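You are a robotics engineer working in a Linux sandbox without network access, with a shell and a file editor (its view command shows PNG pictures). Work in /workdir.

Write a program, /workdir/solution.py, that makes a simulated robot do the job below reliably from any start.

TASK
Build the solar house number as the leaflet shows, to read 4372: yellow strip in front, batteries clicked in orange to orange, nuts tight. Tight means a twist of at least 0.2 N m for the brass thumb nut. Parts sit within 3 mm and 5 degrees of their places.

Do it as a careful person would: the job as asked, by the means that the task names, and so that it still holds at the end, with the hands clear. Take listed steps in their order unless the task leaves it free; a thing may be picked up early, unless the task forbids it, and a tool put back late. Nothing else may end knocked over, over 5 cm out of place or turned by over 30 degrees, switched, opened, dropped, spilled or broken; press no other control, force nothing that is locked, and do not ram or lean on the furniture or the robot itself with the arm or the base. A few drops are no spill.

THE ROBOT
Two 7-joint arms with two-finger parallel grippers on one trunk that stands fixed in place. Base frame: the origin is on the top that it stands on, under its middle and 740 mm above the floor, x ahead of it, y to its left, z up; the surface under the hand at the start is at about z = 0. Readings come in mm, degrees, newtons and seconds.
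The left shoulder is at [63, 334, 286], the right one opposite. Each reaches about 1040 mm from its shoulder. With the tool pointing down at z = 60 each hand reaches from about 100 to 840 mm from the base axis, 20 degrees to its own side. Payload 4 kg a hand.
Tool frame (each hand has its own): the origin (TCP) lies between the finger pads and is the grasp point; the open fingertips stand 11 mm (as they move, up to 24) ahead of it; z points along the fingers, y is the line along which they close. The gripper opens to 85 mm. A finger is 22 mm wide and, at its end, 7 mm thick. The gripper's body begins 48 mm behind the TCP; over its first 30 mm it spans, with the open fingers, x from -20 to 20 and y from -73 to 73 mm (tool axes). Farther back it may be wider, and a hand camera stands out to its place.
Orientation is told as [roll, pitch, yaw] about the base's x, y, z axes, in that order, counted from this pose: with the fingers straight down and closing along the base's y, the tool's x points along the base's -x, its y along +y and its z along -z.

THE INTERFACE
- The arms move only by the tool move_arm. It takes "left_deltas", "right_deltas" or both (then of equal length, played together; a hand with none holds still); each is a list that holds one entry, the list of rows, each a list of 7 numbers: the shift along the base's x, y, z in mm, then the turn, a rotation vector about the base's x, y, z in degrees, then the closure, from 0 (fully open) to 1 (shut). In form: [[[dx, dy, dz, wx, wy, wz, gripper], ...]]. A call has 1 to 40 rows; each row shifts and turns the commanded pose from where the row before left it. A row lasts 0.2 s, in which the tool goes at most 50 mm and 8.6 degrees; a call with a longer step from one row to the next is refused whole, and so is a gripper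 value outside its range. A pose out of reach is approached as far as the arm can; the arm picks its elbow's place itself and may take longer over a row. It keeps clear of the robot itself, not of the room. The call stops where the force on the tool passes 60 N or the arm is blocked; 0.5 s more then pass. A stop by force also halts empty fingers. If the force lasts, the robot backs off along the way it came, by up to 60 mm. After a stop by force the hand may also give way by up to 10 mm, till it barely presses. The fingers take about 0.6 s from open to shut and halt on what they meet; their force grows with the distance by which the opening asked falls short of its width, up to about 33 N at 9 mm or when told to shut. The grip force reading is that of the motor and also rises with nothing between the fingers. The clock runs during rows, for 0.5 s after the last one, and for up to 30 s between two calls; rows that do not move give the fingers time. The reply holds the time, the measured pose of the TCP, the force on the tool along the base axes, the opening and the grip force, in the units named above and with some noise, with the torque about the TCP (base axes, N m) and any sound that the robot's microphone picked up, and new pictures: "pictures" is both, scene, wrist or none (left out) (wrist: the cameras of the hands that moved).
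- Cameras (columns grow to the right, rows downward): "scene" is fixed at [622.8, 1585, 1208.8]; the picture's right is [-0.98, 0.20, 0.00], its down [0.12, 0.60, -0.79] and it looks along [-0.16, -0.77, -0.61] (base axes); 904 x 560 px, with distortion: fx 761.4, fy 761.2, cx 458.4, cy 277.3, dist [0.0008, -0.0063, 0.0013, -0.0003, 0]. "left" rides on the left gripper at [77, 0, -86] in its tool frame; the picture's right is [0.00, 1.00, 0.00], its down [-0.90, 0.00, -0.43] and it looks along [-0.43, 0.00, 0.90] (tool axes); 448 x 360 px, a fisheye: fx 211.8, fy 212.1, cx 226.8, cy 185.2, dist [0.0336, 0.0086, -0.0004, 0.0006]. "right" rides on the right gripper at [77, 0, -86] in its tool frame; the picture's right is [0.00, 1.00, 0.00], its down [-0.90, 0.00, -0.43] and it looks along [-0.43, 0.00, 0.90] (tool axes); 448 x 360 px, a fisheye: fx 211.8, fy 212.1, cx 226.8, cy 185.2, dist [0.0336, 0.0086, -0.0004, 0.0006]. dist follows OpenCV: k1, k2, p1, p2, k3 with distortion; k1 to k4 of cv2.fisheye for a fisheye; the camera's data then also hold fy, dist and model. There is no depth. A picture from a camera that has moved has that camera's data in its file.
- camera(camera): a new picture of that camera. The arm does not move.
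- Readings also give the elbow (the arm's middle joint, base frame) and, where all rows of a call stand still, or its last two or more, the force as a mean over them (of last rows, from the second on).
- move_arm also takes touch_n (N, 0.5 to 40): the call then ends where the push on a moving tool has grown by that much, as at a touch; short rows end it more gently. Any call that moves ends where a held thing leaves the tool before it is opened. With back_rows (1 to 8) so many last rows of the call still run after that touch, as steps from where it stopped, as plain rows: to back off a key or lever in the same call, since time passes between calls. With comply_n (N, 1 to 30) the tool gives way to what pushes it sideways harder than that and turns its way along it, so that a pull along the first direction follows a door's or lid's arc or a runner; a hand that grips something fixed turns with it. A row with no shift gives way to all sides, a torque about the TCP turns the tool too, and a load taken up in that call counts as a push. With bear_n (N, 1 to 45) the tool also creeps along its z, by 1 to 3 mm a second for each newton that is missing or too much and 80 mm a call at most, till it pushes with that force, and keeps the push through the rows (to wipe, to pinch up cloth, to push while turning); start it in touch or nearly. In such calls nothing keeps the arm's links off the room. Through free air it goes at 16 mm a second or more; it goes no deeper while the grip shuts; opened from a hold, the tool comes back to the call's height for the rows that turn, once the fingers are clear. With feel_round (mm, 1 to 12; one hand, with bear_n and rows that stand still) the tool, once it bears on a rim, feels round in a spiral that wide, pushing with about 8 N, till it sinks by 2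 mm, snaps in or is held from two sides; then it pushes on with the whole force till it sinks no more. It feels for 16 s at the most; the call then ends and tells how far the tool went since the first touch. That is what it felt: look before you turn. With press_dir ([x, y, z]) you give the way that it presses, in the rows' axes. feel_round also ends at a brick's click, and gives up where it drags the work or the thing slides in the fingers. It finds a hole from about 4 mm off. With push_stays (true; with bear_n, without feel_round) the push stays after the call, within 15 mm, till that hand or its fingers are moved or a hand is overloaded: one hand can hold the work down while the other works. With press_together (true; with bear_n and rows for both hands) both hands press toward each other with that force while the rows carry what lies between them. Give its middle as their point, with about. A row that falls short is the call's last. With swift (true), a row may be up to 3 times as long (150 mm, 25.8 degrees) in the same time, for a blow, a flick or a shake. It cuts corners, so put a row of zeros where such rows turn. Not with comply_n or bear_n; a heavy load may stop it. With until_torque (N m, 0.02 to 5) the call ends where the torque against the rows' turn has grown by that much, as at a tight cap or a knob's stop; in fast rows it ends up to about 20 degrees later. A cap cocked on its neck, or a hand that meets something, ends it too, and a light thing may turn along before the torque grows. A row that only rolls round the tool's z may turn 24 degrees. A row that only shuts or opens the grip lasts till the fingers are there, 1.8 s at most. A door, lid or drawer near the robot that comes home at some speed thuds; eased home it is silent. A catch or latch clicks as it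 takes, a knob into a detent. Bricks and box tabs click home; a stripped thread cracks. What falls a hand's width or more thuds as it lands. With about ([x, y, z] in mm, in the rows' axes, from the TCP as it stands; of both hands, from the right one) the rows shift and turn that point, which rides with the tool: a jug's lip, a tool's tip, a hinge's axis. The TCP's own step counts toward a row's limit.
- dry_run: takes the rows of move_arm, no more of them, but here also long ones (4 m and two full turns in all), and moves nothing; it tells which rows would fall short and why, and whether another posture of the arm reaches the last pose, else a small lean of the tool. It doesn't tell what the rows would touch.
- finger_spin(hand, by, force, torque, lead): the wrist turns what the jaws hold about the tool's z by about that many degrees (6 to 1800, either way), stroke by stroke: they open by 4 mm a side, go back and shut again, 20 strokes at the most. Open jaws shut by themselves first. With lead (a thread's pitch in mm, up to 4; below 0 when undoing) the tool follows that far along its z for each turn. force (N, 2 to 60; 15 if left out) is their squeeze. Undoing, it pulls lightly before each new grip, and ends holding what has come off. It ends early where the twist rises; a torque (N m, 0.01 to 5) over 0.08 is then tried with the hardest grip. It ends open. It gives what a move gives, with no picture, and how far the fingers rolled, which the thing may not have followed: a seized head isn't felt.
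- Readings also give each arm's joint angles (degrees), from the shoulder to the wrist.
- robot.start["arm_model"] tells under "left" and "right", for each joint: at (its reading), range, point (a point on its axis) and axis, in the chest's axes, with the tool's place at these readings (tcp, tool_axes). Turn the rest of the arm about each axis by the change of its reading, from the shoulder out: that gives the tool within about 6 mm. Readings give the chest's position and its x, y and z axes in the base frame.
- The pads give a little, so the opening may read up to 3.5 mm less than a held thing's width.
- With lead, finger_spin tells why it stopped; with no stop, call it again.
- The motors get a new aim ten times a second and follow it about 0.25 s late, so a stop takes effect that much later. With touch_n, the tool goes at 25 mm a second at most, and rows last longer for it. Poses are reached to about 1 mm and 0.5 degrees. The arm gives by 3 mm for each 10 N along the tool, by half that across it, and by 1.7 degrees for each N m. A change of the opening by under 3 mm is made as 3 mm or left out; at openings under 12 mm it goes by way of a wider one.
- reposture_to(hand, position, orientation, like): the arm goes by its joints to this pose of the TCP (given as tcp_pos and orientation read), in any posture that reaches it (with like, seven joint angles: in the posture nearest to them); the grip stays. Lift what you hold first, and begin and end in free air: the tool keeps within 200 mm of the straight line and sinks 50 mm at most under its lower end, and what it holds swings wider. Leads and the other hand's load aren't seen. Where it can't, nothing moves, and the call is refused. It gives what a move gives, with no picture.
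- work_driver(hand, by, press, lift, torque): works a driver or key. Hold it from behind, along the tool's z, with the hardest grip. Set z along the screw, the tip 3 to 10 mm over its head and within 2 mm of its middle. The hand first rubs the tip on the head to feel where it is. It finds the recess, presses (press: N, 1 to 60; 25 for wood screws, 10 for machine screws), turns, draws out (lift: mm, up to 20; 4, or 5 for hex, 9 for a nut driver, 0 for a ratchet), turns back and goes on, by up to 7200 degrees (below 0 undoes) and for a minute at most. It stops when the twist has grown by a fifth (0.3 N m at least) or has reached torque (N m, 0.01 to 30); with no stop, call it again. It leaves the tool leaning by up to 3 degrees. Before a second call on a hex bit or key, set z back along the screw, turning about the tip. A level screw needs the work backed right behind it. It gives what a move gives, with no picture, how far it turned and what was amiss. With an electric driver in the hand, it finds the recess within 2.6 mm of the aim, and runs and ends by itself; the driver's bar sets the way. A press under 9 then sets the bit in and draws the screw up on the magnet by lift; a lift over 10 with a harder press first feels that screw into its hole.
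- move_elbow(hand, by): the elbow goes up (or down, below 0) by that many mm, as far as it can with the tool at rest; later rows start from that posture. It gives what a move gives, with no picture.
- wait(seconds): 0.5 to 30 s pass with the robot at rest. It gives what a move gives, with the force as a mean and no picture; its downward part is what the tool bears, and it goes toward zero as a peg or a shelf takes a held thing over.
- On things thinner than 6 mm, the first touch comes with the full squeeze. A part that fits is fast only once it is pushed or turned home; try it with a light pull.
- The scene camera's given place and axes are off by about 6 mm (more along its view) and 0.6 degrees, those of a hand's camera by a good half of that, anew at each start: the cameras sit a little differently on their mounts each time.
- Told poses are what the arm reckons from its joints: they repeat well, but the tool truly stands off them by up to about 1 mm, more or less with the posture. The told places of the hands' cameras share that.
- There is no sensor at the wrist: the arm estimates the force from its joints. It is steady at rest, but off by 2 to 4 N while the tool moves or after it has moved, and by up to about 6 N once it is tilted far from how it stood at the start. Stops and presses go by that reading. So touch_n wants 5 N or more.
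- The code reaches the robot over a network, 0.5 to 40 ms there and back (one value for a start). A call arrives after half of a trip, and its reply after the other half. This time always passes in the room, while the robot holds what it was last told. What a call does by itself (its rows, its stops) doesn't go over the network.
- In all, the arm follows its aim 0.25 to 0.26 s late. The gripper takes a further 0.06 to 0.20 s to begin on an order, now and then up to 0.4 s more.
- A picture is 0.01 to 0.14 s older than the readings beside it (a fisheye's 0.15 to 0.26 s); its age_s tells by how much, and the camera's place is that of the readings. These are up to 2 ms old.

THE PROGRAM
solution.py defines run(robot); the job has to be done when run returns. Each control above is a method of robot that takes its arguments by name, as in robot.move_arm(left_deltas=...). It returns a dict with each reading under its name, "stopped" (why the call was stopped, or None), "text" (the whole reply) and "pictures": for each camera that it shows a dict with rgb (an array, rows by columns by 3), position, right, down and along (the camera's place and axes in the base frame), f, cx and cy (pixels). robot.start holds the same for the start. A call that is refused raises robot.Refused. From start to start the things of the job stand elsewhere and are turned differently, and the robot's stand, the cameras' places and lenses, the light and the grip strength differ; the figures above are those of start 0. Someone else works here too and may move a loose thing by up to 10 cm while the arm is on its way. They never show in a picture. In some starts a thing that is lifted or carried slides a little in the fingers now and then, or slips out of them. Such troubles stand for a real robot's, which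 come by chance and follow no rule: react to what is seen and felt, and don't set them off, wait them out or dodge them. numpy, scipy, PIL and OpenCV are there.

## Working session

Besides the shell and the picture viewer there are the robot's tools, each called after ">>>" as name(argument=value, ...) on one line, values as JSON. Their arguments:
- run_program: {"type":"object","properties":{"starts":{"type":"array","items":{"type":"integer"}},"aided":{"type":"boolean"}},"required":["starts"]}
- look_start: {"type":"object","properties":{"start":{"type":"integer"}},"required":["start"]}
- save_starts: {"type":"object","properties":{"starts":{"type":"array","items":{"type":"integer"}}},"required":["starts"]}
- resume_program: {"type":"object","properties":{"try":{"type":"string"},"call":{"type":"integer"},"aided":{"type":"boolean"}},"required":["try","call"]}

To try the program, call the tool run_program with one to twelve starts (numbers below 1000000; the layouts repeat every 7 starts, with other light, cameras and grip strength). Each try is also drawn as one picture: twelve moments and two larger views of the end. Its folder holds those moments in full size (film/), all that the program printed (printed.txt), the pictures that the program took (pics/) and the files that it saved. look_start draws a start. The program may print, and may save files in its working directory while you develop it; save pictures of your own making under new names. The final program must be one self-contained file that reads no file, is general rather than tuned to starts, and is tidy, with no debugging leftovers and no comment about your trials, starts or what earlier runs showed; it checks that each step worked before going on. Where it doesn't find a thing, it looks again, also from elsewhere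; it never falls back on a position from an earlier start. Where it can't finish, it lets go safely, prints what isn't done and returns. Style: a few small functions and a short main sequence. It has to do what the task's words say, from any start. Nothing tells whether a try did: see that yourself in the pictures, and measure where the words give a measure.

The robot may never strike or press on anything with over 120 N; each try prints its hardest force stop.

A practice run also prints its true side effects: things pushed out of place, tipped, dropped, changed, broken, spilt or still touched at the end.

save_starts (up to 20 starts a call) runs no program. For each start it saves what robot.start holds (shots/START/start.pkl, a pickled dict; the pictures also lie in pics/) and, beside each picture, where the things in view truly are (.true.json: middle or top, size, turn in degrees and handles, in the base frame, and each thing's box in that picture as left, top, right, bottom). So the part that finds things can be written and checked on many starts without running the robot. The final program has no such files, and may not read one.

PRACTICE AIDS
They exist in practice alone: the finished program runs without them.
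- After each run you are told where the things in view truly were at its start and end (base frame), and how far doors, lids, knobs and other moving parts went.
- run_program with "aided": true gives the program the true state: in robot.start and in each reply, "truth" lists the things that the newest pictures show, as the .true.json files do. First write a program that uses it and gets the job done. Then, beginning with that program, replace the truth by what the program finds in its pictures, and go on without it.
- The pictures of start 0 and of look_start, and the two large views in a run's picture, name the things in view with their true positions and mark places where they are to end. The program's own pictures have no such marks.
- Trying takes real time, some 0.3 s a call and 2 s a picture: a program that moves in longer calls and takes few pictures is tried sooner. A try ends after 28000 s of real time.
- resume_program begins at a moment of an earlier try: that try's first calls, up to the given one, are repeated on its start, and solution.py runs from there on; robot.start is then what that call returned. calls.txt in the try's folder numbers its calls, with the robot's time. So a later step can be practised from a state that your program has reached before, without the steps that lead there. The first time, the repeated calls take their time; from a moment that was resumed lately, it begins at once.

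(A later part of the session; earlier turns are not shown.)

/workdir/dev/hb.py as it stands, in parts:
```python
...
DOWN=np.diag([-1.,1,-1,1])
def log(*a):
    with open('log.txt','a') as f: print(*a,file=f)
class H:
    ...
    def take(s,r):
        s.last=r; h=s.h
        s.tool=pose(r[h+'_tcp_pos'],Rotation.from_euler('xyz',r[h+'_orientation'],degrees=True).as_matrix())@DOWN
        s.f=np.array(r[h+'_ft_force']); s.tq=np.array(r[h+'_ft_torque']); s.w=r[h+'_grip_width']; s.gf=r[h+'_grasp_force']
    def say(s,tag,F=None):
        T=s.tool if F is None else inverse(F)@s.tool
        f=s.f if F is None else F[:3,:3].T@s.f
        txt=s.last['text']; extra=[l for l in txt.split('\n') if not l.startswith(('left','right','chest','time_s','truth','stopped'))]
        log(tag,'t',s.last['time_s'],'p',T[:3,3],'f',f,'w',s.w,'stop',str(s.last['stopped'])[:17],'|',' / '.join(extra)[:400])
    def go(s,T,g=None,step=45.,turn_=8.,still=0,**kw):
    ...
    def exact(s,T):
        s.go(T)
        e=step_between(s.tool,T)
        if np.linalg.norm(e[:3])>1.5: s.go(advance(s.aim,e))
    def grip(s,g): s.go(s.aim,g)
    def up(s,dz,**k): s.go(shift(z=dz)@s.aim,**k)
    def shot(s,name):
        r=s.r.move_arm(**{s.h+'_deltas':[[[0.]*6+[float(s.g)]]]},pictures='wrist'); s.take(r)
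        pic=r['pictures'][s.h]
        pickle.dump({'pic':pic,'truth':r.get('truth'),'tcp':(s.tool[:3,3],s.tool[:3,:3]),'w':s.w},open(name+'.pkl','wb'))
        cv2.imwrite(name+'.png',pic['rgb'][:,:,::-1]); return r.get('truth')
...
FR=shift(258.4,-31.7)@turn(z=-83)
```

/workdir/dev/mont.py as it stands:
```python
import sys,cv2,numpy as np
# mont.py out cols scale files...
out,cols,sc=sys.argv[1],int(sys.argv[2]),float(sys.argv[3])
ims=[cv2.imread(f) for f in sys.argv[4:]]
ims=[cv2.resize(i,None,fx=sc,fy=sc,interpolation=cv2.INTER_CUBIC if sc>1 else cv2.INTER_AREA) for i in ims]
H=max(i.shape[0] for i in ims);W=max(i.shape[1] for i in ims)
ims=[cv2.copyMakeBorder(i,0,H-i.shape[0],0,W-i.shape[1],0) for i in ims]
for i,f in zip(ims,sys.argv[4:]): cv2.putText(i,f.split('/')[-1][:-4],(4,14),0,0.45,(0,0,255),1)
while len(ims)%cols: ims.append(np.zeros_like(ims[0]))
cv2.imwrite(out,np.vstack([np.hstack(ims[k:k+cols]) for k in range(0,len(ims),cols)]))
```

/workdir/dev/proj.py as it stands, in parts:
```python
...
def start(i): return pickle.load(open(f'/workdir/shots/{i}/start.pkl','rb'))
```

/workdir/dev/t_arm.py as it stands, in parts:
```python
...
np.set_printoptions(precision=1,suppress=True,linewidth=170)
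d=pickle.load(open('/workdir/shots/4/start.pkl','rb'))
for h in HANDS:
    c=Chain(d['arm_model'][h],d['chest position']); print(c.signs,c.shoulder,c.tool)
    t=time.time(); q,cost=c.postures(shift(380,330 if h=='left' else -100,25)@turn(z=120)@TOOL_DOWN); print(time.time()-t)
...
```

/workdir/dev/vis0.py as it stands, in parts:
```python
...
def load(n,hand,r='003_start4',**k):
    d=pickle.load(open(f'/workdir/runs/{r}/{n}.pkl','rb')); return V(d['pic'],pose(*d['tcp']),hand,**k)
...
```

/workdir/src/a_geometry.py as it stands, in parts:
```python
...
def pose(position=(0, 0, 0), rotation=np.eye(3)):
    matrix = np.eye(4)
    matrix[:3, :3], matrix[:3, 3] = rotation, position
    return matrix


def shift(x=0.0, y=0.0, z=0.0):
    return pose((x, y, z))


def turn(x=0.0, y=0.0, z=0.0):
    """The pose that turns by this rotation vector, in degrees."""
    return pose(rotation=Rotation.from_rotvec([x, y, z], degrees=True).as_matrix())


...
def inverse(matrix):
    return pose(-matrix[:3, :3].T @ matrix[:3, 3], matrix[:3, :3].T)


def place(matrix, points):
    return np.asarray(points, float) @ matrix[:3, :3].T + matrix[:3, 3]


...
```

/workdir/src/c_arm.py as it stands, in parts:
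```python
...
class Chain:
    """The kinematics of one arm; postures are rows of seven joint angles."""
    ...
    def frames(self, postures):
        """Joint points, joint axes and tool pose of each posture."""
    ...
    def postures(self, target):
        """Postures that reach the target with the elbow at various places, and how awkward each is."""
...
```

```bash
cd /workdir; cat runs/010_start4/log.txt | cut -c1-130; r=runs/010_start4; python3 dev/mont.py v/a.png 3 1.3 $r/r0.png $r/r2.png $r/r3.png $r/r4.png $r/r5.png $r/r7.png
```

```text
[('mp rail', [-10.4, -136.2, 11.0], -102.0, 0)]
at t 105.1 p [20.43 -2.   22.9 ] f [ 1.15  1.36 -2.1 ] w 59.2 stop None | 
shut t 106.8 p [20.51 -1.88 23.3 ] f [ 1.25  1.38 -1.8 ] w 50.4 stop None | 
lift t 108.9 p [20.13 -1.55 53.3 ] f [ 1.66  1.36 -3.  ] w 50.4 stop None | 
[('r frame', [0.2, -0.4, 65.0], -83.0, 0), ('mp rail', [-10.5, -137.1, 172.0], -102.0, 0)]
[('r frame', [0.2, -0.4, 65.0], -83.0, 0), ('mp rail', [0.0, -2.4, 149.0], -83.0, 0)]
0 0 0 above [ 0.62 -0.93 32.6 ]
   down t 117.6 p [-0.04 -0.54  0.7 ] f [1.33 0.95 6.7 ] w 50.4 stop None | 
[('mp rail', [-0.1, -3.4, 151.0], -83.0, 0)]
1.5 0 0 above [ 1.96 -1.49 31.7 ]
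   down t 123.1 p [ 1.05 -0.68  0.4 ] f [ 0.5   1.65 -0.7 ] w 50.4 stop stopped in row 9  | 
[('mp rail', [2.1, -1.7, 150.0], -83.0, 0)]
-1.5 0 0 above [-1.03 -0.42 32.  ]
   down t 128.6 p [-0.8  -0.15  0.3 ] f [0.55 0.34 1.4 ] w 50.4 stop stopped in row 9  | 
[('mp rail', [-2.0, -2.2, 150.0], -83.0, 0)]
0 1.5 0 above [-0.12  1.28 32.5 ]
   down t 134.2 p [-0.77  0.86  0.2 ] f [ 0.87 -0.31 -0.8 ] w 50.4 stop stopped in row 9  | 
[('mp rail', [0.4, 0.6, 150.0], -83.0, 0)]
0 -1.5 0 above [ 1.64 -0.85 32.2 ]
   down t 139.6 p [ 0.53 -0.82  0.4 ] f [ 1.73  1.   -0.4 ] w 50.4 stop stopped in row 9  | 
[('mp rail', [-0.1, -3.4, 150.0], -83.0, 0)]
2.5 0 0 above [ 2.68 -0.58 31.9 ]
   down t 144.0 p [ 2.95 -0.   23.2 ] f [ 1.31  0.04 -1.7 ] w 50.4 stop stopped in row 5  | 
[('mp rail', [2.1, -1.7, 151.0], -83.0, 1)]
-2.5 0 0 above [-2.83 -0.3  32.1 ]
   down t 147.9 p [-2.83 -0.3  23.2 ] f [1.14 1.07 1.2 ] w 50.4 stop stopped in row 5  | 
[('mp rail', [-2.9, -1.1, 150.0], -83.0, 0)]
0 2.5 0 above [-0.21  3.   32.1 ]
   down t 151.9 p [-0.44  2.73 23.3 ] f [ 0.4  -0.05 -0.4 ] w 50.4 stop stopped in row 5  | 
[('mp rail', [-0.6, 0.7, 150.0], -83.0, 0)]
0 -2.5 0 above [ 0.77 -2.96 31.7 ]
   down t 156.2 p [ 0.52 -2.53 13.3 ] f [-0.75  0.49  1.2 ] w 50.4 stop stopped in row 7  | 
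[('mp rail', [-1.2, -4.3, 150.0], -83.0, 4)]
0 0 0.5 above [ 0.47  0.3  32.4 ]
   down t 161.5 p [-0.38  0.   -0.1 ] f [ 0.65 -0.48  1.4 ] w 50.4 stop stopped in row 9  | 
[('mp rail', [0.1, -1.4, 151.0], -83.0, 1)]
0 0 -0.5 above [ 0.79  0.46 31.6 ]
   down t 166.5 p [ 0.17  0.34 10.  ] f [ 1.44  0.23 -1.  ] w 50.4 stop stopped in row 8  | 
[('mp rail', [0.1, -1.4, 149.0], -84.0, 1)]
0 0 1 above [ 0.26  0.23 31.8 ]
   down t 170.5 p [ 0.05  0.15 25.4 ] f [ 2.38  0.51 -1.  ] w 50.4 stop stopped in row 4  | 
[('mp rail', [0.1, -1.4, 149.0], -82.0, 0)]
0 0 -1 above [ 0.74 -0.74 32.4 ]
   down t 175.2 p [ 0.56 -0.62  2.3 ] f [ 1.8  -0.12  0.3 ] w 50.4 stop stopped in row 9  | 
[('mp rail', [-0.9, -1.3, 148.0], -84.0, 1)]
   down t 180.6 p [-0.22  0.49  2.4 ] f [ 1.52  1.73 -0.1 ] w 50.4 stop stopped in row 9  | 
[('r frame', [0.2, -0.4, 65.0], -83.0, 0), ('mp rail', [-0.9, -1.3, 117.0], -83.0, 0)]
```

View /workdir/v/a.png

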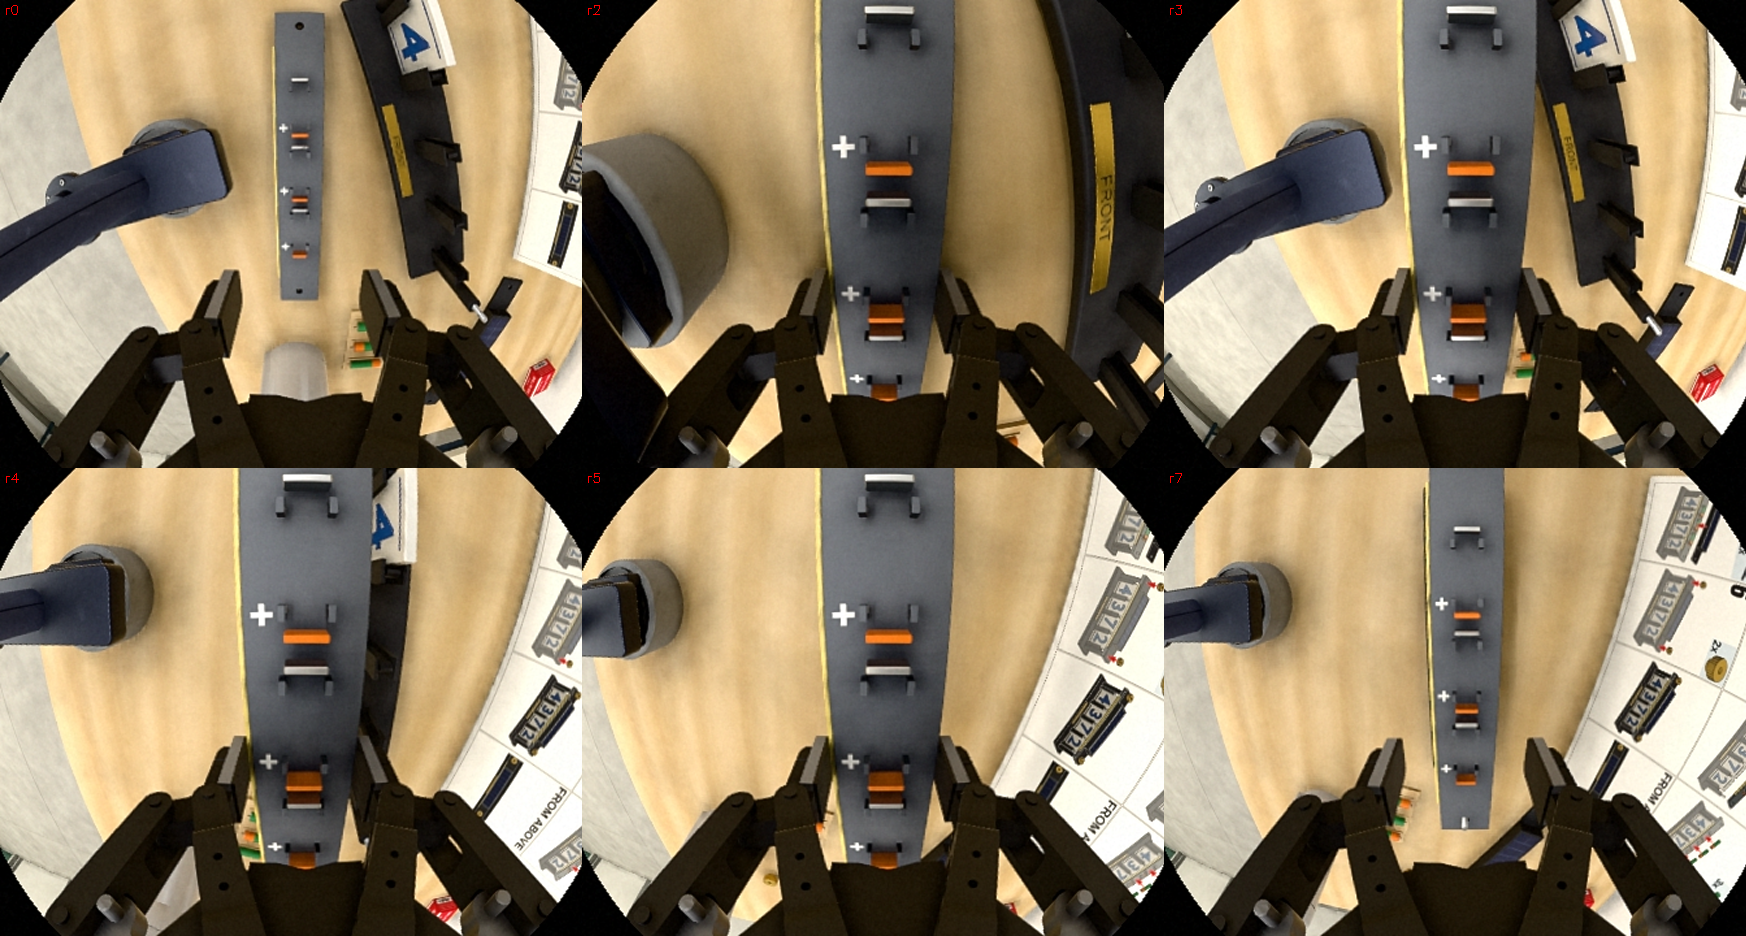

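```bash
cd /workdir; cat >> dev/hb.py <<'EOF'
def show(tr,*names): log([(t['name'][-7:],place(inverse(FR),t['centre']).round(1).tolist(),t['yaw'],t['tilt']) for t in tr if any(n in t['name'] for n in names)])
MODEL=None
def travel(s,T):
    ch=Chain(MODEL[s.h],[0,0,285.8]); q=np.array(s.last[s.h+'_joint angles']); Q,c=ch.postures(T)
    k=np.argmin(c+.3*np.abs(Q-q).max(1)); goto(s,Q[k]); s.go(T)
def goto(s,Q):
    ch=Chain(MODEL[s.h],[0,0,285.8]); q=np.array(s.last[s.h+'_joint angles']); n=int(np.abs(Q-q).max()/70)+1
    for i in range(1,n+1):
        qq=q+(Q-q)*i/n; t=ch.frames([qq])[2][0]
        s.take(s.r.reposture_to(hand=s.h,position=t[:3,3].tolist(),orientation=Rotation.from_matrix((t@DOWN)[:3,:3]).as_euler('xyz',degrees=True).tolist(),like=qq.tolist()))
    s.aim=s.tool
H.travel=travel; H.goto=goto
EOF
python3 - <<'EOF'
import pickle
s=pickle.load(open('/workdir/shots/4/start.pkl','rb'))
open('/workdir/dev/model4.py','w').write('MODEL='+repr(s['arm_model'])+'\n')
EOF
cat > dev/p3.py <<'EOF'
def run(robot):
    L,R=H(robot,'left',.65),H(robot,'right',.3)
    R.up(150); R.travel(shift(60,-330)@turn(z=-120)@shift(380,0,350)@turn(z=180)@DOWN)
    L.take(R.last)
    bats=[(shift(185,-269,13)@turn(z=-12),180,66),(shift(176,-310,13)@turn(z=168),0,0),(shift(168,-351,13)@turn(z=-12),180,-66)]
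    for k,(T,flip,bay) in enumerate(bats):
        G=turn(z=flip)@turn(y=-10)@shift(z=24.3-3.5)@DOWN
        L.travel(shift(z=230)@T@G); L.go(shift(z=70)@T@G,g=.68); show(L.shot(f'b{k}0'),'battery')
        L.go(shift(z=20)@T@G); L.shot(f'b{k}1'); L.exact(T@G); L.say('at',T@pose(G[:3,3])); L.grip(1); L.say('shut',T@pose(G[:3,3])); L.shot(f'b{k}2')
        L.up(20,step=10); L.up(210); 
        S=FR@shift(bay,0,116+7); SS=S@pose(G[:3,3])
        L.travel(shift(z=100)@S@G); show(L.shot(f'b{k}3'),'battery','rail')
        L.exact(shift(z=22)@S@G); show(L.shot(f'b{k}4'),'battery','rail')
        offs=[(0,0)] if k<2 else [(3,0),(-3,0),(2,0),(0,3),(0,-3),(0,2),(0,0)]
        for dx,dy in offs:
            O=S@shift(dx,dy)
            L.go(shift(z=22)@O@G); L.say(f'above {dx} {dy}',SS); L.go(shift(z=-3)@O@G,step=3,touch_n=7); L.say('touch',SS)
            if (dx,dy)!=(0,0): L.go(shift(z=22)@O@G)
        for f in (12,20,28):
            L.go(shift(z=-12)@S@G,step=2,touch_n=f); L.say(f'press {f}',SS)
        show(L.shot(f'b{k}5'),'battery','rail')
        L.grip(.68); L.up(60); show(L.shot(f'b{k}6'),'battery','rail'); L.up(80)
EOF
cat src/a_geometry.py src/c_arm.py dev/hb.py dev/model4.py dev/p3.py > solution.py
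```

```text
(no output)
```

>>> resume_program(try="010_start4", call=152, aided=true)

```text
start 4: the program crashed; ended at 241 s after 35 calls; force stops 0; side effects: none; picture: runs/011_start4/film.png
truly, at the start (base frame, mm): house number frame middle [258.0, -32.0, 65.0], turned -83.0 degrees; number four tile middle [340.0, 306.0, 53.0], turned -64.0 degrees; number three tile middle [258.0, 224.0, 53.0], turned -64.0 degrees; number seven tile middle [304.0, 378.0, 53.0], turned -64.0 degrees; number two tile middle [189.0, 363.0, 53.0], turned -64.0 degrees; lamp rail middle [122.0, -38.0, 11.0], turned -102.0 degrees; solar panel hood middle [363.0, -407.0, 12.0], turned -113.0 degrees; solar light battery middle [185.0, -269.0, 13.0], turned -12.0 degrees; solar light battery middle [176.0, -310.0, 13.0], turned 168.0 degrees; solar light battery middle [168.0, -351.0, 13.0], turned -12.0 degrees; brass thumb nut middle [109.0, -456.0, 8.0], turned -107.0 degrees; brass thumb nut middle [208.0, -479.0, 8.0], turned -67.0 degrees; leaflet middle [526.0, -11.0, 133.0], turned -95.0 degrees; number five tile middle [224.0, 293.0, 53.0], turned -64.0 degrees; cell rest middle [176.0, -310.0, 4.0], turned -102.0 degrees; grooved tile rack middle [273.0, 318.0, 11.0], turned -64.0 degrees
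truly, at the end (base frame, mm): house number frame middle [258.0, -32.0, 65.0], turned -83.0 degrees; number four tile middle [245.0, 70.0, 59.0], turned -83.0 degrees; number three tile middle [258.0, 224.0, 53.0], turned -64.0 degrees; number seven tile middle [304.0, 378.0, 53.0], turned -64.0 degrees; number two tile middle [189.0, 363.0, 53.0], turned -64.0 degrees; lamp rail middle [257.0, -32.0, 117.0], turned -83.0 degrees; solar panel hood middle [363.0, -407.0, 12.0], turned -113.0 degrees; solar light battery middle [266.0, -97.0, 124.0], turned -83.0 degrees; solar light battery middle [176.0, -311.0, 13.0], turned 168.0 degrees; solar light battery middle [167.0, -352.0, 13.0], turned -12.0 degrees; brass thumb nut middle [109.0, -456.0, 8.0], turned -107.0 degrees; leaflet middle [526.0, -11.0, 133.0], turned -95.0 degrees; cell rest middle [176.0, -311.0, 4.0], turned -102.0 degrees
Traceback (most recent call last):
  File "solution.py", line 314, in run
    L.travel(shift(z=230)@T@G); L.go(shift(z=70)@T@G,g=.68); show(L.shot(f'b{k}0'),'battery')
    ~~~~~~~~^^^^^^^^^^^^^^^^^^
  File "solution.py", line 298, in travel
    k=np.argmin(c+.3*np.abs(Q-q).max(1)); goto(s,Q[k]); s.go(T)
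ValueError: attempt to get argmin of an empty sequence
```

```bash
cd /workdir; cat runs/011_start4/log.txt | cut -c1-220; tail -3 runs/011_start4/calls.txt; r=runs/011_start4; python3 dev/mont.py v/a.png 3 1.3 $r/b00.png $r/b01.png $r/b02.png $r/b03.png $r/b04.png $r/b06.png
```

```text
[('battery', [226.6, -101.8, 13.0], -12.0, 0), ('battery', [266.2, -115.7, 13.0], 168.0, 0), ('battery', [305.9, -128.6, 13.0], -12.0, 0)]
at t 215.0 p [ 0.4  -0.58  0.12] f [-0.56  0.7  -3.  ] w 26.4 stop None | 
shut t 216.0 p [ 0.75 -0.3   0.62] f [-0.86  1.15  0.4 ] w 13.6 stop None | 
[('mp rail', [-0.9, -1.3, 117.0], -83.0, 0), ('battery', [64.9, 0.7, 222.0], -83.0, 3), ('battery', [267.2, -115.8, 13.0], 168.0, 0), ('battery', [306.8, -129.8, 13.0], -12.0, 0)]
[('mp rail', [-0.9, -1.3, 117.0], -83.0, 0), ('battery', [64.9, 0.7, 144.0], -83.0, 3), ('battery', [267.2, -115.8, 13.0], 168.0, 0), ('battery', [306.8, -129.8, 13.0], -12.0, 0)]
above 0 0 t 228.6 p [-0.44  0.47 21.32] f [2.24 1.03 0.3 ] w 13.6 stop None | 
touch t 230.8 p [-0.53  0.58  5.62] f [-0.82  0.71 -0.6 ] w 13.6 stop stopped in row 8  | 
press 12 t 232.8 p [-0.18  0.14  1.12] f [-1.92 -0.87 -0.1 ] w 13.6 stop stopped in row 7  | heard: snap
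press 20 t 234.9 p [ 0.94  0.2  -0.78] f [-1.14 -1.07  0.4 ] w 13.6 stop stopped in row 7  | 
press 28 t 236.7 p [ 0.84  0.22 -0.78] f [-2.44 -1.82 19.8 ] w 13.6 stop None | 
[('mp rail', [0.1, -1.4, 117.0], -83.0, 0), ('battery', [65.9, 0.6, 124.0], -83.0, 2), ('battery', [267.2, -115.8, 13.0], 168.0, 0), ('battery', [306.8, -129.8, 13.0], -12.0, 0)]
SHORT [ 0.12 -0.41 11.02 -0.08 -0.21 -0.03] t 238.8 p [ 267.  -101.2  142.5] f [0.2 0.5 0. ] w 27.5 stop None | 
[('mp rail', [0.1, -1.4, 117.0], -83.0, 0), ('battery', [65.7, -0.4, 124.0], -83.0, 2), ('battery', [267.2, -115.8, 13.0], 168.0, 0), ('battery', [306.8, -129.8, 13.0], -12.0, 0)]
185 239.7 s move_arm
186 240.4 s move_arm
187 241.4 s move_arm
```

View /workdir/v/a.png

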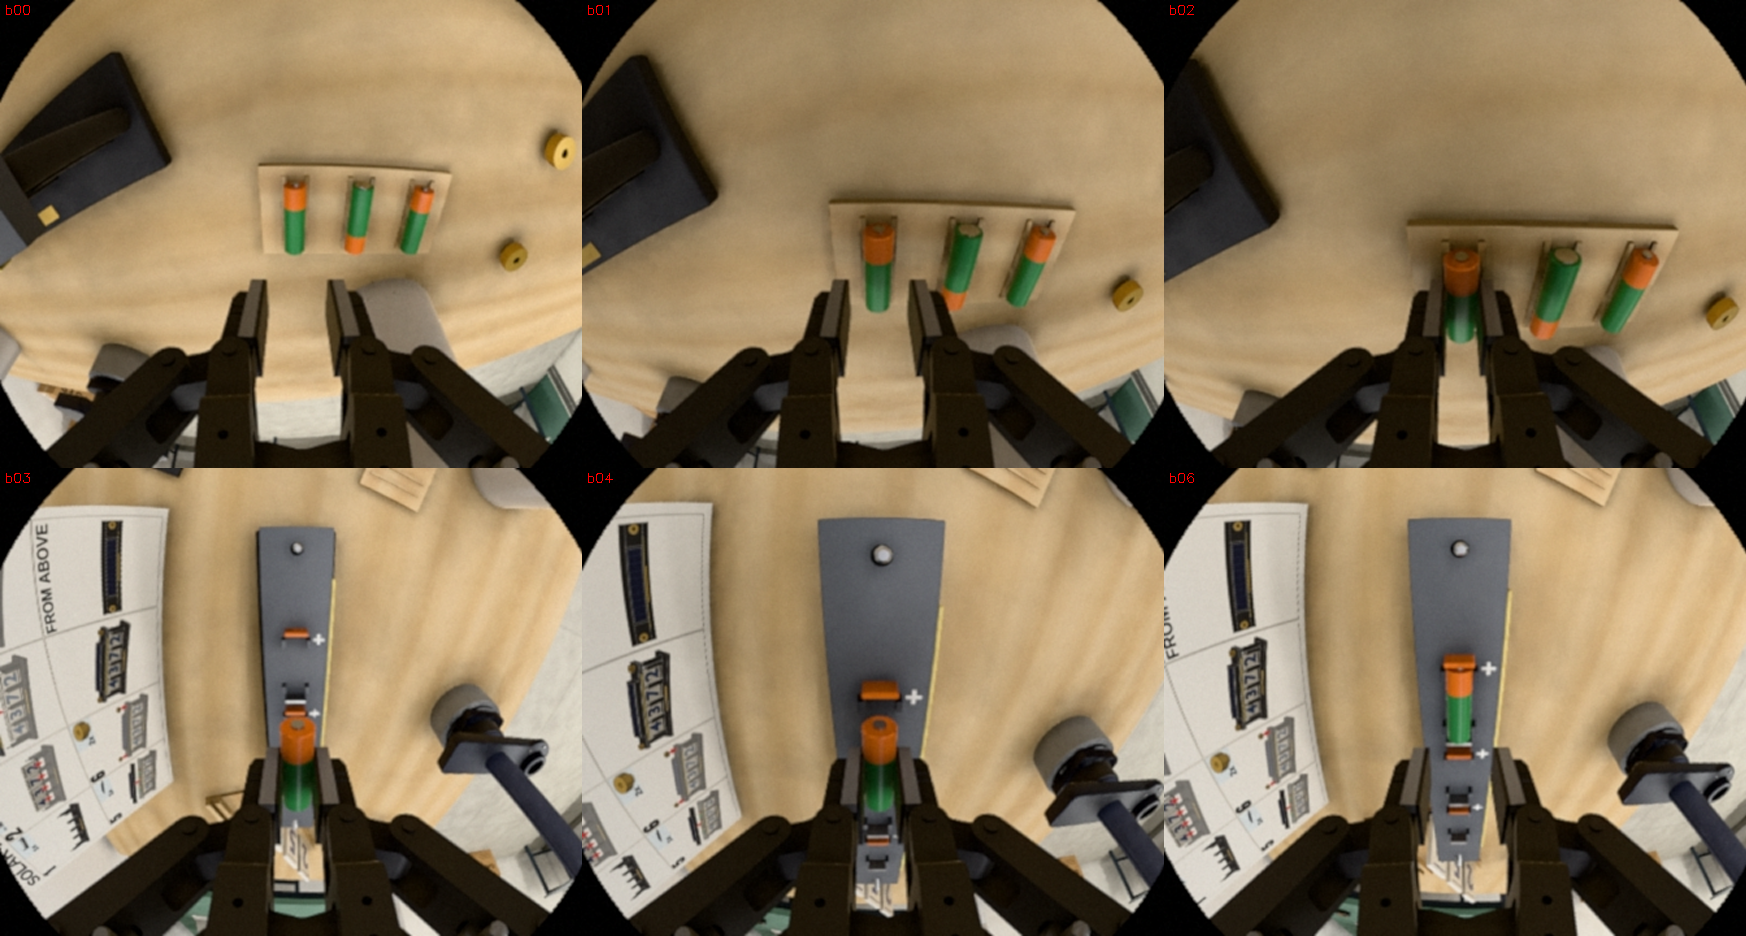

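```bash
cd /workdir; cat > dev/p4.py <<'EOF'
def run(robot):
    L,R=H(robot,'left',.68),H(robot,'right',.3)
    bats=[None,(shift(176,-311,13)@turn(z=168),0,0),(shift(167,-352,13)@turn(z=-12),180,-66)]
    for k in (1,2):
        T,flip,bay=bats[k]
        G=turn(z=flip)@shift(z=-3)@turn(y=-3*k)@shift(z=24.3)@DOWN
        L.travel(shift(0,80,190)@T@G); L.go(shift(z=70)@T@G,g=.68); L.shot(f'b{k}0')
        L.exact(T@G); L.grip(1); L.say('shut',T@pose(G[:3,3])); L.shot(f'b{k}2')
        L.up(20,step=10); L.go(shift(0,80,190)@T@G)
        S=FR@shift(bay,0,116+7); SS=S@pose(G[:3,3])
        L.travel(shift(z=100)@S@G); L.shot(f'b{k}3')
        L.exact(shift(z=22)@S@G); show(L.shot(f'b{k}4'),'battery')
        offs=[(0,0)] if k<2 else [(3,0),(-3,0),(2,0),(-2,0),(0,3),(0,-3),(0,2),(0,0)]
        for dx,dy in offs:
            O=S@shift(dx,dy)
            L.go(shift(z=22)@O@G); log(dx,dy); L.go(shift(z=-3)@O@G,step=3,touch_n=6); L.say('touch',SS)
            if (dx,dy)!=(0,0): L.go(shift(z=22)@O@G)
        for f in (9,12,20):
            L.go(shift(z=-12)@S@G,step=2,touch_n=f); L.say(f'press {f}',SS)
        show(L.shot(f'b{k}5'),'battery','rail')
        L.aim=L.tool; L.grip(.68); L.up(60); show(L.shot(f'b{k}6'),'battery','rail'); L.up(40)
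    G=shift(z=24.3)@turn(z=180)@DOWN; S=FR@shift(66,0,130)
    L.go(shift(z=40)@S@G,g=1); L.go(shift(z=-10)@S@G,step=3,touch_n=25); L.say('top',S@pose(G[:3,3])); L.up(100); show(L.shot('b9'),'battery','rail')
    L.up(100); L.travel(shift(330,480,380)@DOWN); R.take(L.last)
    T=shift(363.3,-406.8)@turn(z=-113.1); G=shift(z=21.3+5)@DOWN
    R.travel(shift(z=200)@T@G); R.shot('h0'); R.go(shift(z=40)@T@G,g=.25); R.shot('h1'); R.exact(T@G); R.grip(1); R.say('shut',T); R.shot('h2')
    R.up(30,step=10); R.up(170); S=FR@shift(z=116); SS=S@pose(G[:3,3])
    R.go(S@shift(0,-60,60)@G); R.shot('h3'); R.exact(shift(z=26)@S@G); show(R.shot('h4'),'hood')
    for dx,dy in [(3,0),(0,3),(-2,0),(0,0)]:
        O=S@shift(dx,dy)
        R.go(shift(z=26)@O@G); log(dx,dy); R.go(shift(z=-3)@O@G,step=3,touch_n=9); R.say('touch',SS)
        if (dx,dy)!=(0,0): R.go(shift(z=26)@O@G)
    R.aim=R.tool; R.grip(.25); R.up(100); show(R.shot('h5'),'hood','rail')
EOF
cat src/a_geometry.py src/c_arm.py dev/hb.py dev/model4.py dev/p4.py > solution.py
```

```text
(no output)
```

>>> resume_program(try="011_start4", call=187, aided=true)

```text
start 4: the program ran to its end; ended at 398 s after 111 calls; force stops 0; side effects: none; picture: runs/012_start4/film.png
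truly, at the start (base frame, mm): house number frame middle [258.0, -32.0, 65.0], turned -83.0 degrees; number four tile middle [340.0, 306.0, 53.0], turned -64.0 degrees; number three tile middle [258.0, 224.0, 53.0], turned -64.0 degrees; number seven tile middle [304.0, 378.0, 53.0], turned -64.0 degrees; number two tile middle [189.0, 363.0, 53.0], turned -64.0 degrees; lamp rail middle [122.0, -38.0, 11.0], turned -102.0 degrees; solar panel hood middle [363.0, -407.0, 12.0], turned -113.0 degrees; solar light battery middle [185.0, -269.0, 13.0], turned -12.0 degrees; solar light battery middle [176.0, -310.0, 13.0], turned 168.0 degrees; solar light battery middle [168.0, -351.0, 13.0], turned -12.0 degrees; brass thumb nut middle [109.0, -456.0, 8.0], turned -107.0 degrees; brass thumb nut middle [208.0, -479.0, 8.0], turned -67.0 degrees; leaflet middle [526.0, -11.0, 133.0], turned -95.0 degrees; number five tile middle [224.0, 293.0, 53.0], turned -64.0 degrees; cell rest middle [176.0, -310.0, 4.0], turned -102.0 degrees; grooved tile rack middle [273.0, 318.0, 11.0], turned -64.0 degrees
truly, at the end (base frame, mm): house number frame middle [258.0, -32.0, 65.0], turned -83.0 degrees; number four tile middle [245.0, 70.0, 59.0], turned -83.0 degrees; number three tile middle [258.0, 224.0, 53.0], turned -64.0 degrees; number seven tile middle [304.0, 378.0, 53.0], turned -64.0 degrees; number two tile middle [189.0, 363.0, 53.0], turned -64.0 degrees; lamp rail middle [257.0, -32.0, 117.0], turned -83.0 degrees; solar panel hood middle [258.0, -30.0, 129.0], turned -83.0 degrees; solar light battery middle [266.0, -97.0, 124.0], turned -83.0 degrees; solar light battery middle [258.0, -32.0, 124.0], turned -83.0 degrees; brass thumb nut middle [109.0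, -456.0, 8.0], turned -107.0 degrees; brass thumb nut middle [208.0, -479.0, 8.0], turned -67.0 degrees; leaflet middle [526.0, -11.0, 133.0], turned -95.0 degrees; cell rest middle [176.0, -311.0, 4.0], turned -102.0 degrees; number five tile middle [224.0, 293.0, 53.0], turned -64.0 degrees; grooved tile rack middle [273.0, 318.0, 11.0], turned -64.0 degrees
```

```bash
cd /workdir; cat runs/012_start4/log.txt | cut -c1-220; tail -1 runs/012_start4/calls.txt; r=runs/012_start4; python3 dev/mont.py v/a.png 3 1.3 $r/b24.png $r/b9.png $r/h0.png $r/h2.png $r/h3.png $r/h5.png
```

```text
shut t 253.8 p [-0.49 -0.37 -0.47] f [-1.05 -2.27 -2.3 ] w 13.6 stop None | 
[('battery', [65.9, 0.6, 124.0], -83.0, 1), ('battery', [-0.7, -0.3, 145.0], -83.0, 1), ('battery', [306.8, -129.8, 13.0], -12.0, 0)]
0 0
touch t 270.2 p [-0.23  0.08  6.43] f [-0.48  0.16 -2.3 ] w 13.6 stop stopped in row 8  | 
press 9 t 271.7 p [0.2  0.33 5.63] f [ 0.18  0.68 -1.2 ] w 13.6 stop stopped in row 4  | 
press 12 t 273.1 p [0.4  0.31 5.13] f [-1.85  0.53 -2.8 ] w 13.6 stop stopped in row 4  | 
press 20 t 275.4 p [0.17 0.03 0.63] f [-1.85  0.53 -0.8 ] w 13.6 stop stopped in row 9  | heard: snap
[('mp rail', [-0.9, -1.3, 117.0], -83.0, 0), ('battery', [64.7, -0.3, 124.0], -83.0, 1), ('battery', [-1.7, -0.2, 124.0], -83.0, 0), ('battery', [306.8, -129.8, 13.0], -12.0, 0)]
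[('mp rail', [-0.9, -1.3, 117.0], -83.0, 0), ('battery', [64.9, 0.7, 124.0], -83.0, 1), ('battery', [-0.7, -0.3, 124.0], -83.0, 0), ('battery', [306.8, -129.8, 13.0], -12.0, 0)]
shut t 290.4 p [-0.28 -0.03  0.43] f [ 2.92  1.64 -1.4 ] w 13.6 stop None | 
[('battery', [64.9, 0.7, 124.0], -83.0, 1), ('battery', [-0.7, -0.3, 124.0], -83.0, 0), ('battery', [-66.2, -0.3, 144.0], -83.0, 1)]
3 0
touch t 305.3 p [ 2.67 -0.29 11.93] f [-0.41  2.37 -0.8 ] w 13.6 stop stopped in row 5  | 
-3 0
touch t 308.4 p [-3.01  0.2  12.13] f [-0.76  1.2   0.7 ] w 13.6 stop stopped in row 5  | 
2 0
touch t 311.5 p [ 1.42 -0.64 12.03] f [-0.2   0.83  0.6 ] w 13.6 stop stopped in row 5  | 
-2 0
touch t 315.1 p [-1.06  0.47  6.53] f [-3.52 -0.78 -1.5 ] w 13.6 stop stopped in row 8  | 
0 3
touch t 318.4 p [-0.34  3.1  11.33] f [ 0.26  0.47 -1.5 ] w 13.6 stop stopped in row 6  | 
0 -3
touch t 321.6 p [ 0.43 -2.94 10.93] f [ 0.08  1.5  -0.6 ] w 13.6 stop stopped in row 6  | 
0 2
touch t 325.1 p [-0.42  1.6   9.03] f [-0.83  0.61 -0.5 ] w 13.6 stop stopped in row 8  | 
0 0
touch t 328.5 p [ 0.04 -0.37  8.33] f [-0.81  1.61 -0.6 ] w 13.6 stop stopped in row 7  | 
press 9 t 330.2 p [ 0.98 -0.09  4.83] f [ 0.09  2.41 -1.4 ] w 13.6 stop stopped in row 6  | 
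press 12 t 331.6 p [0.09 0.02 4.93] f [-0.59  1.78 -0.3 ] w 13.6 stop stopped in row 4  | 
press 20 t 333.3 p [0.23 0.31 4.43] f [-0.73 -0.21 -2.4 ] w 13.6 stop stopped in row 6  | 
[('mp rail', [0.1, -1.4, 117.0], -83.0, 0), ('battery', [65.7, -0.4, 124.0], -83.0, 0), ('battery', [0.2, -0.4, 124.0], -83.0, 0), ('battery', [-66.2, -0.3, 128.0], -83.0, 11)]
[('mp rail', [0.1, -1.4, 117.0], -83.0, 0), ('battery', [65.7, -0.4, 124.0], -83.0, 0), ('battery', [0.2, -0.4, 124.0], -83.0, 0), ('battery', [-66.2, -0.3, 128.0], -83.0, 11)]
top t 343.5 p [-0.53 -0.18  0.  ] f [-4.46 -1.87 13.  ] w 0.0 stop None | 
[('mp rail', [0.1, -1.4, 117.0], -83.0, 0), ('battery', [65.7, -0.4, 124.0], -83.0, 0), ('battery', [0.2, -0.4, 124.0], -83.0, 0), ('battery', [-66.2, -0.3, 128.0], -83.0, 11)]
shut t 370.4 p [ 0.49 -0.12 26.  ] f [0.83 1.11 0.4 ] w 48.0 stop None | 
[('el hood', [0.2, -0.4, 154.0], -83.0, 0)]
3 0
touch t 383.0 p [ 3.16  0.32 12.8 ] f [ 1.45  1.94 -0.5 ] w 48.0 stop stopped in row 8  | 
0 3
touch t 386.8 p [0.08 2.31 6.8 ] f [ 1.64  0.2  -0.4 ] w 48.0 stop stopped in row 9  | 
-2 0
touch t 390.9 p [-1.22 -0.05  2.6 ] f [ 1.44  1.03 -2.5 ] w 48.0 stop stopped in row 10 | 
0 0
touch t 395.3 p [-0.98  0.22  0.4 ] f [ 1.31  0.85 -0.8 ] w 48.0 stop stopped in row 10 | 
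[('mp rail', [0.1, -1.4, 117.0], -83.0, 0), ('el hood', [-1.7, -0.2, 129.0], -83.0, 0)]
298 398.1 s move_arm
```

View /workdir/v/a.png

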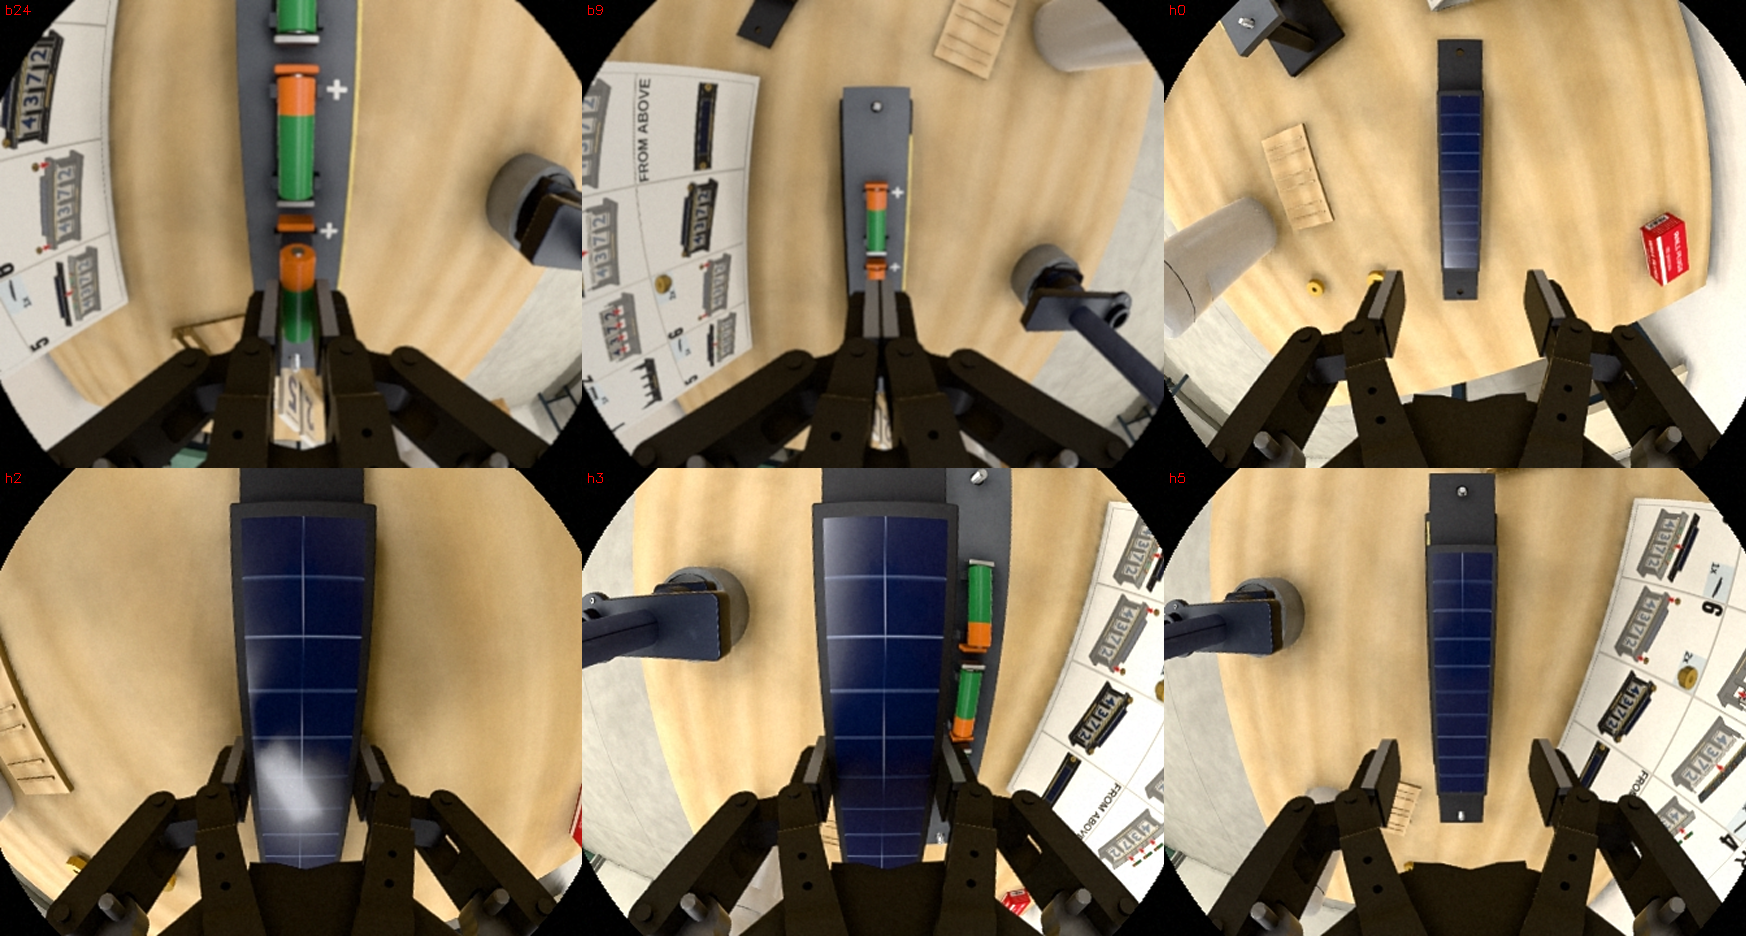

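```bash
cd /workdir; cat > dev/p5.py <<'EOF'
def run(robot):
    R=H(robot,'right',.25)
    R.up(100)
    N=shift(208,-479,0)@turn(z=-45)
    def G(lean,z): return shift(z=z)@turn(y=lean)@shift(z=23.5)@turn(z=180)@DOWN
    R.travel(N@shift(60,0,150)@G(20,0)); R.go(N@G(45,50),g=.5); R.shot('n0'); R.go(N@shift(-30,0,0)@G(55,45)); R.shot('n1')
    R.go(N@G(12,50)); R.shot('n2'); R.exact(N@G(12,5)); R.grip(1); R.say('shut',N); R.shot('n3')
    R.up(20,step=10); R.go(N@shift(40,0,100)@G(12,5))
    M=shift(330,-400,0)@turn(z=-15)
    R.go(M@G(12,60)); show(R.shot('n4'),'nut'); R.go(M@G(12,10)); R.go(M@G(12,2),step=2,touch_n=6); R.say('set',M); R.grip(.5); R.up(40)
    R.go(M@G(0,40)); tr=R.shot('n5'); log([t for t in tr if 'nut' in t['name']])
    t=min([t for t in tr if 'nut' in t['name']],key=lambda t:np.hypot(t['centre'][0]-330,t['centre'][1]+400))
    M=shift(*t['centre'][:2])@turn(z=-15)
    R.exact(M@G(0,5)); R.grip(1); R.say('shut',M); R.shot('n6'); R.up(20,step=10); R.up(200)
    S=FR@shift(150,0,122)@turn(z=90); SS=S@pose(G(0,5)[:3,3])
    R.go(S@G(0,70)); R.shot('n7'); R.exact(S@G(0,20)); show(R.shot('n8'),'nut')
    for dx,dy in [(3,0),(0,2),(-2,0),(1,0),(0,-1),(0,0)]:
        O=S@shift(dx,dy)
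        R.go(O@G(0,18)); log(dx,dy); R.go(O@G(0,0),step=2,touch_n=7); R.say('touch',SS)
        if (dx,dy)!=(0,0): R.go(O@G(0,18))
    show(R.shot('n9'),'nut')
    log(R.last['right_joint angles'])
    for k in range(2):
        R.take(robot.finger_spin(hand='right',by=1800,force=15,torque=.3,lead=1.0)); R.aim=R.tool; R.g=1-R.w/85; R.say('spin',SS); log(R.last['text']); show(R.shot(f'ns{k}'),'nut','hood','frame')
EOF
cat src/a_geometry.py src/c_arm.py dev/hb.py dev/model4.py dev/p5.py > solution.py
```

```text
(no output)
```

>>> resume_program(try="012_start4", call=298, aided=true)

```text
start 4: the program ran to its end; ended at 494 s after 53 calls; force stops 0; side effects: none; picture: runs/013_start4/film.png
truly, at the start (base frame, mm): house number frame middle [258.0, -32.0, 65.0], turned -83.0 degrees; number four tile middle [340.0, 306.0, 53.0], turned -64.0 degrees; number three tile middle [258.0, 224.0, 53.0], turned -64.0 degrees; number seven tile middle [304.0, 378.0, 53.0], turned -64.0 degrees; number two tile middle [189.0, 363.0, 53.0], turned -64.0 degrees; lamp rail middle [122.0, -38.0, 11.0], turned -102.0 degrees; solar panel hood middle [363.0, -407.0, 12.0], turned -113.0 degrees; solar light battery middle [185.0, -269.0, 13.0], turned -12.0 degrees; solar light battery middle [176.0, -310.0, 13.0], turned 168.0 degrees; solar light battery middle [168.0, -351.0, 13.0], turned -12.0 degrees; brass thumb nut middle [109.0, -456.0, 8.0], turned -107.0 degrees; brass thumb nut middle [208.0, -479.0, 8.0], turned -67.0 degrees; leaflet middle [526.0, -11.0, 133.0], turned -95.0 degrees; number five tile middle [224.0, 293.0, 53.0], turned -64.0 degrees; cell rest middle [176.0, -310.0, 4.0], turned -102.0 degrees; grooved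 tile rack middle [273.0, 318.0, 11.0], turned -64.0 degrees
truly, at the end (base frame, mm): house number frame middle [256.0, -31.0, 65.0], turned -84.0 degrees; number four tile middle [245.0, 70.0, 59.0], turned -83.0 degrees; number three tile middle [258.0, 224.0, 53.0], turned -64.0 degrees; number seven tile middle [304.0, 378.0, 53.0], turned -64.0 degrees; number two tile middle [189.0, 363.0, 53.0], turned -64.0 degrees; lamp rail middle [255.0, -32.0, 117.0], turned -83.0 degrees; solar panel hood middle [255.0, -31.0, 130.0], turned -84.0 degrees; solar light battery middle [264.0, -98.0, 124.0], turned -84.0 degrees; solar light battery middle [256.0, -32.0, 124.0], turned -84.0 degrees; solar light battery middle [248.0, 34.0, 128.0], turned -84.0 degrees; brass thumb nut middle [109.0, -456.0, 8.0], turned -107.0 degrees; brass thumb nut middle [738.0, -530.0, 10.0], turned -75.0 degrees; cell rest middle [176.0, -311.0, 4.0], turned -102.0 degrees; leaflet middle [526.0, -11.0, 133.0], turned -95.0 degrees; number five tile middle [224.0, 293.0, 53.0], turned -64.0 degrees; grooved tile rack middle [273.0, 318.0, 11.0], turned -64.0 degrees
```

```bash
cd /workdir; cat runs/013_start4/log.txt | grep -v '^left\|^chest\|^right_\(elbow\|joint\|ft_\|orient\)' | cut -c1-420; tail -22 runs/013_start4/calls.txt | tr '\n' ';'; r=runs/013_start4; python3 dev/mont.py v/a.png 3 1.3 $r/n1.png $r/n6.png $r/n7.png $r/n8.png $r/n9.png $r/ns0.png
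```

```text
shut t 411.4 p [ 4.31  0.78 28.1 ] f [ 0.49 -0.21 -0.3 ] w 25.6 stop None | 
[('umb nut', [402.9, -200.0, 8.0], -107.0, 0), ('umb nut', [373.4, 27.3, 63.0], -36.0, 1)]
set t 418.7 p [ 3.81  0.09 27.9 ] f [1.23 0.43 0.8 ] w 25.6 stop stopped in row 4  | 
[{'name': 'brass thumb nut', 'centre': [109.0, -456.0, 8.0], 'size': [26.0, 26.0, 16.0], 'yaw': -107.0, 'tilt': 0, 'foot_top_z': [0.0, 16.0]}, {'name': 'brass thumb nut', 'centre': [330.0, -399.0, 8.0], 'size': [26.0, 26.0, 16.0], 'yaw': -36.0, 'tilt': 0, 'foot_top_z': [0.0, 16.0]}]
shut t 424.6 p [ 0.31  0.39 28.6 ] f [ 1.66 -0.38  0.1 ] w 25.6 stop None | 
[('umb nut', [402.9, -200.0, 8.0], -107.0, 0), ('umb nut', [150.5, 0.3, 145.0], -14.0, 1)]
3 0
touch t 434.5 p [4.21 0.47 6.8 ] f [ 1.   -1.73  0.3 ] w 25.3 stop stopped in row 6  | 
0 2
touch t 437.6 p [-0.53  0.45  7.6 ] f [ 1.38 -0.27 -1.6 ] w 25.3 stop stopped in row 5  | 
-2 0
touch t 440.6 p [-1.72  0.6   7.4 ] f [ 0.15  0.38 -1.1 ] w 25.3 stop stopped in row 5  | 
1 0
touch t 443.6 p [1.39 0.52 8.2 ] f [ 1.43 -1.49  0.6 ] w 25.3 stop stopped in row 4  | 
0 -1
touch t 446.5 p [-0.59 -0.85  8.3 ] f [-0.55 -2.05  0.5 ] w 25.3 stop stopped in row 4  | 
0 0
touch t 449.4 p [0.17 0.36 8.  ] f [ 1.54 -0.59 -0.1 ] w 25.3 stop stopped in row 4  | 
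[('umb nut', [402.9, -200.0, 8.0], -107.0, 0), ('umb nut', [149.3, -0.6, 137.0], -7.0, 1)]
[4.3, 10.1, -34.1, 129.8, 8.6, 42.4, -37.3]
spin t 471.0 p [ 1.46 -0.6   5.4 ] f [ 0.61 -0.78  1.  ] w 16.0 stop the grip shut on  | fingers rolled: 130.0 / strokes: 2
time_s: 471.0
right_tcp_pos: [278.2, -181.0, 155.9]
right_mean force: [1.28, -0.96, 1.18]
right_grip_width: 16.0
right_grasp_force: 27.3
fingers rolled: 130.0
strokes: 2
stopped: the grip shut on nothing
[('r frame', [-1.0, -2.3, 65.0], -84.0, 0), ('el hood', [-1.1, -3.3, 130.0], -84.0, 0), ('umb nut', [402.9, -200.0, 8.0], -107.0, 0), ('umb nut', [148.7, 2.5, 136.0], -123.0, 90)]
spin t 493.5 p [-4.49 -2.29  3.6 ] f [ 0.64  1.13 -0.6 ] w 0.0 stop the grip shut on  | heard: thud / fingers rolled: 180.0 / strokes: 2
time_s: 493.5
right_tcp_pos: [272.5, -183.4, 154.1]
right_mean force: [0.39, 1.19, -0.56]
right_grip_width: 0.0
right_grasp_force: 22.4
heard: thud
fingers rolled: 180.0
strokes: 2
stopped: the grip shut on nothing
[('r frame', [-1.0, -2.3, 65.0], -84.0, 0), ('el hood', [-1.1, -3.3, 130.0], -84.0, 0), ('umb nut', [402.9, -200.0, 8.0], -107.0, 0)]
330 432.9 s move_arm;331 434.5 s move_arm;332 435.3 s move_arm;333 436.0 s move_arm;334 437.6 s move_arm;335 438.4 s move_arm;336 439.1 s move_arm;337 440.6 s move_arm;338 441.5 s move_arm;339 442.2 s move_arm;340 443.6 s move_arm;341 444.4 s move_arm;342 445.1 s move_arm;343 446.5 s move_arm;344 447.2 s move_arm;345 448.0 s move_arm;346 449.4 s move_arm;347 450.2 s move_arm;348 471.0 s finger_spin;349 472.3 s move_arm;350 493.5 s finger_spin;351 494.2 s move_arm;
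```

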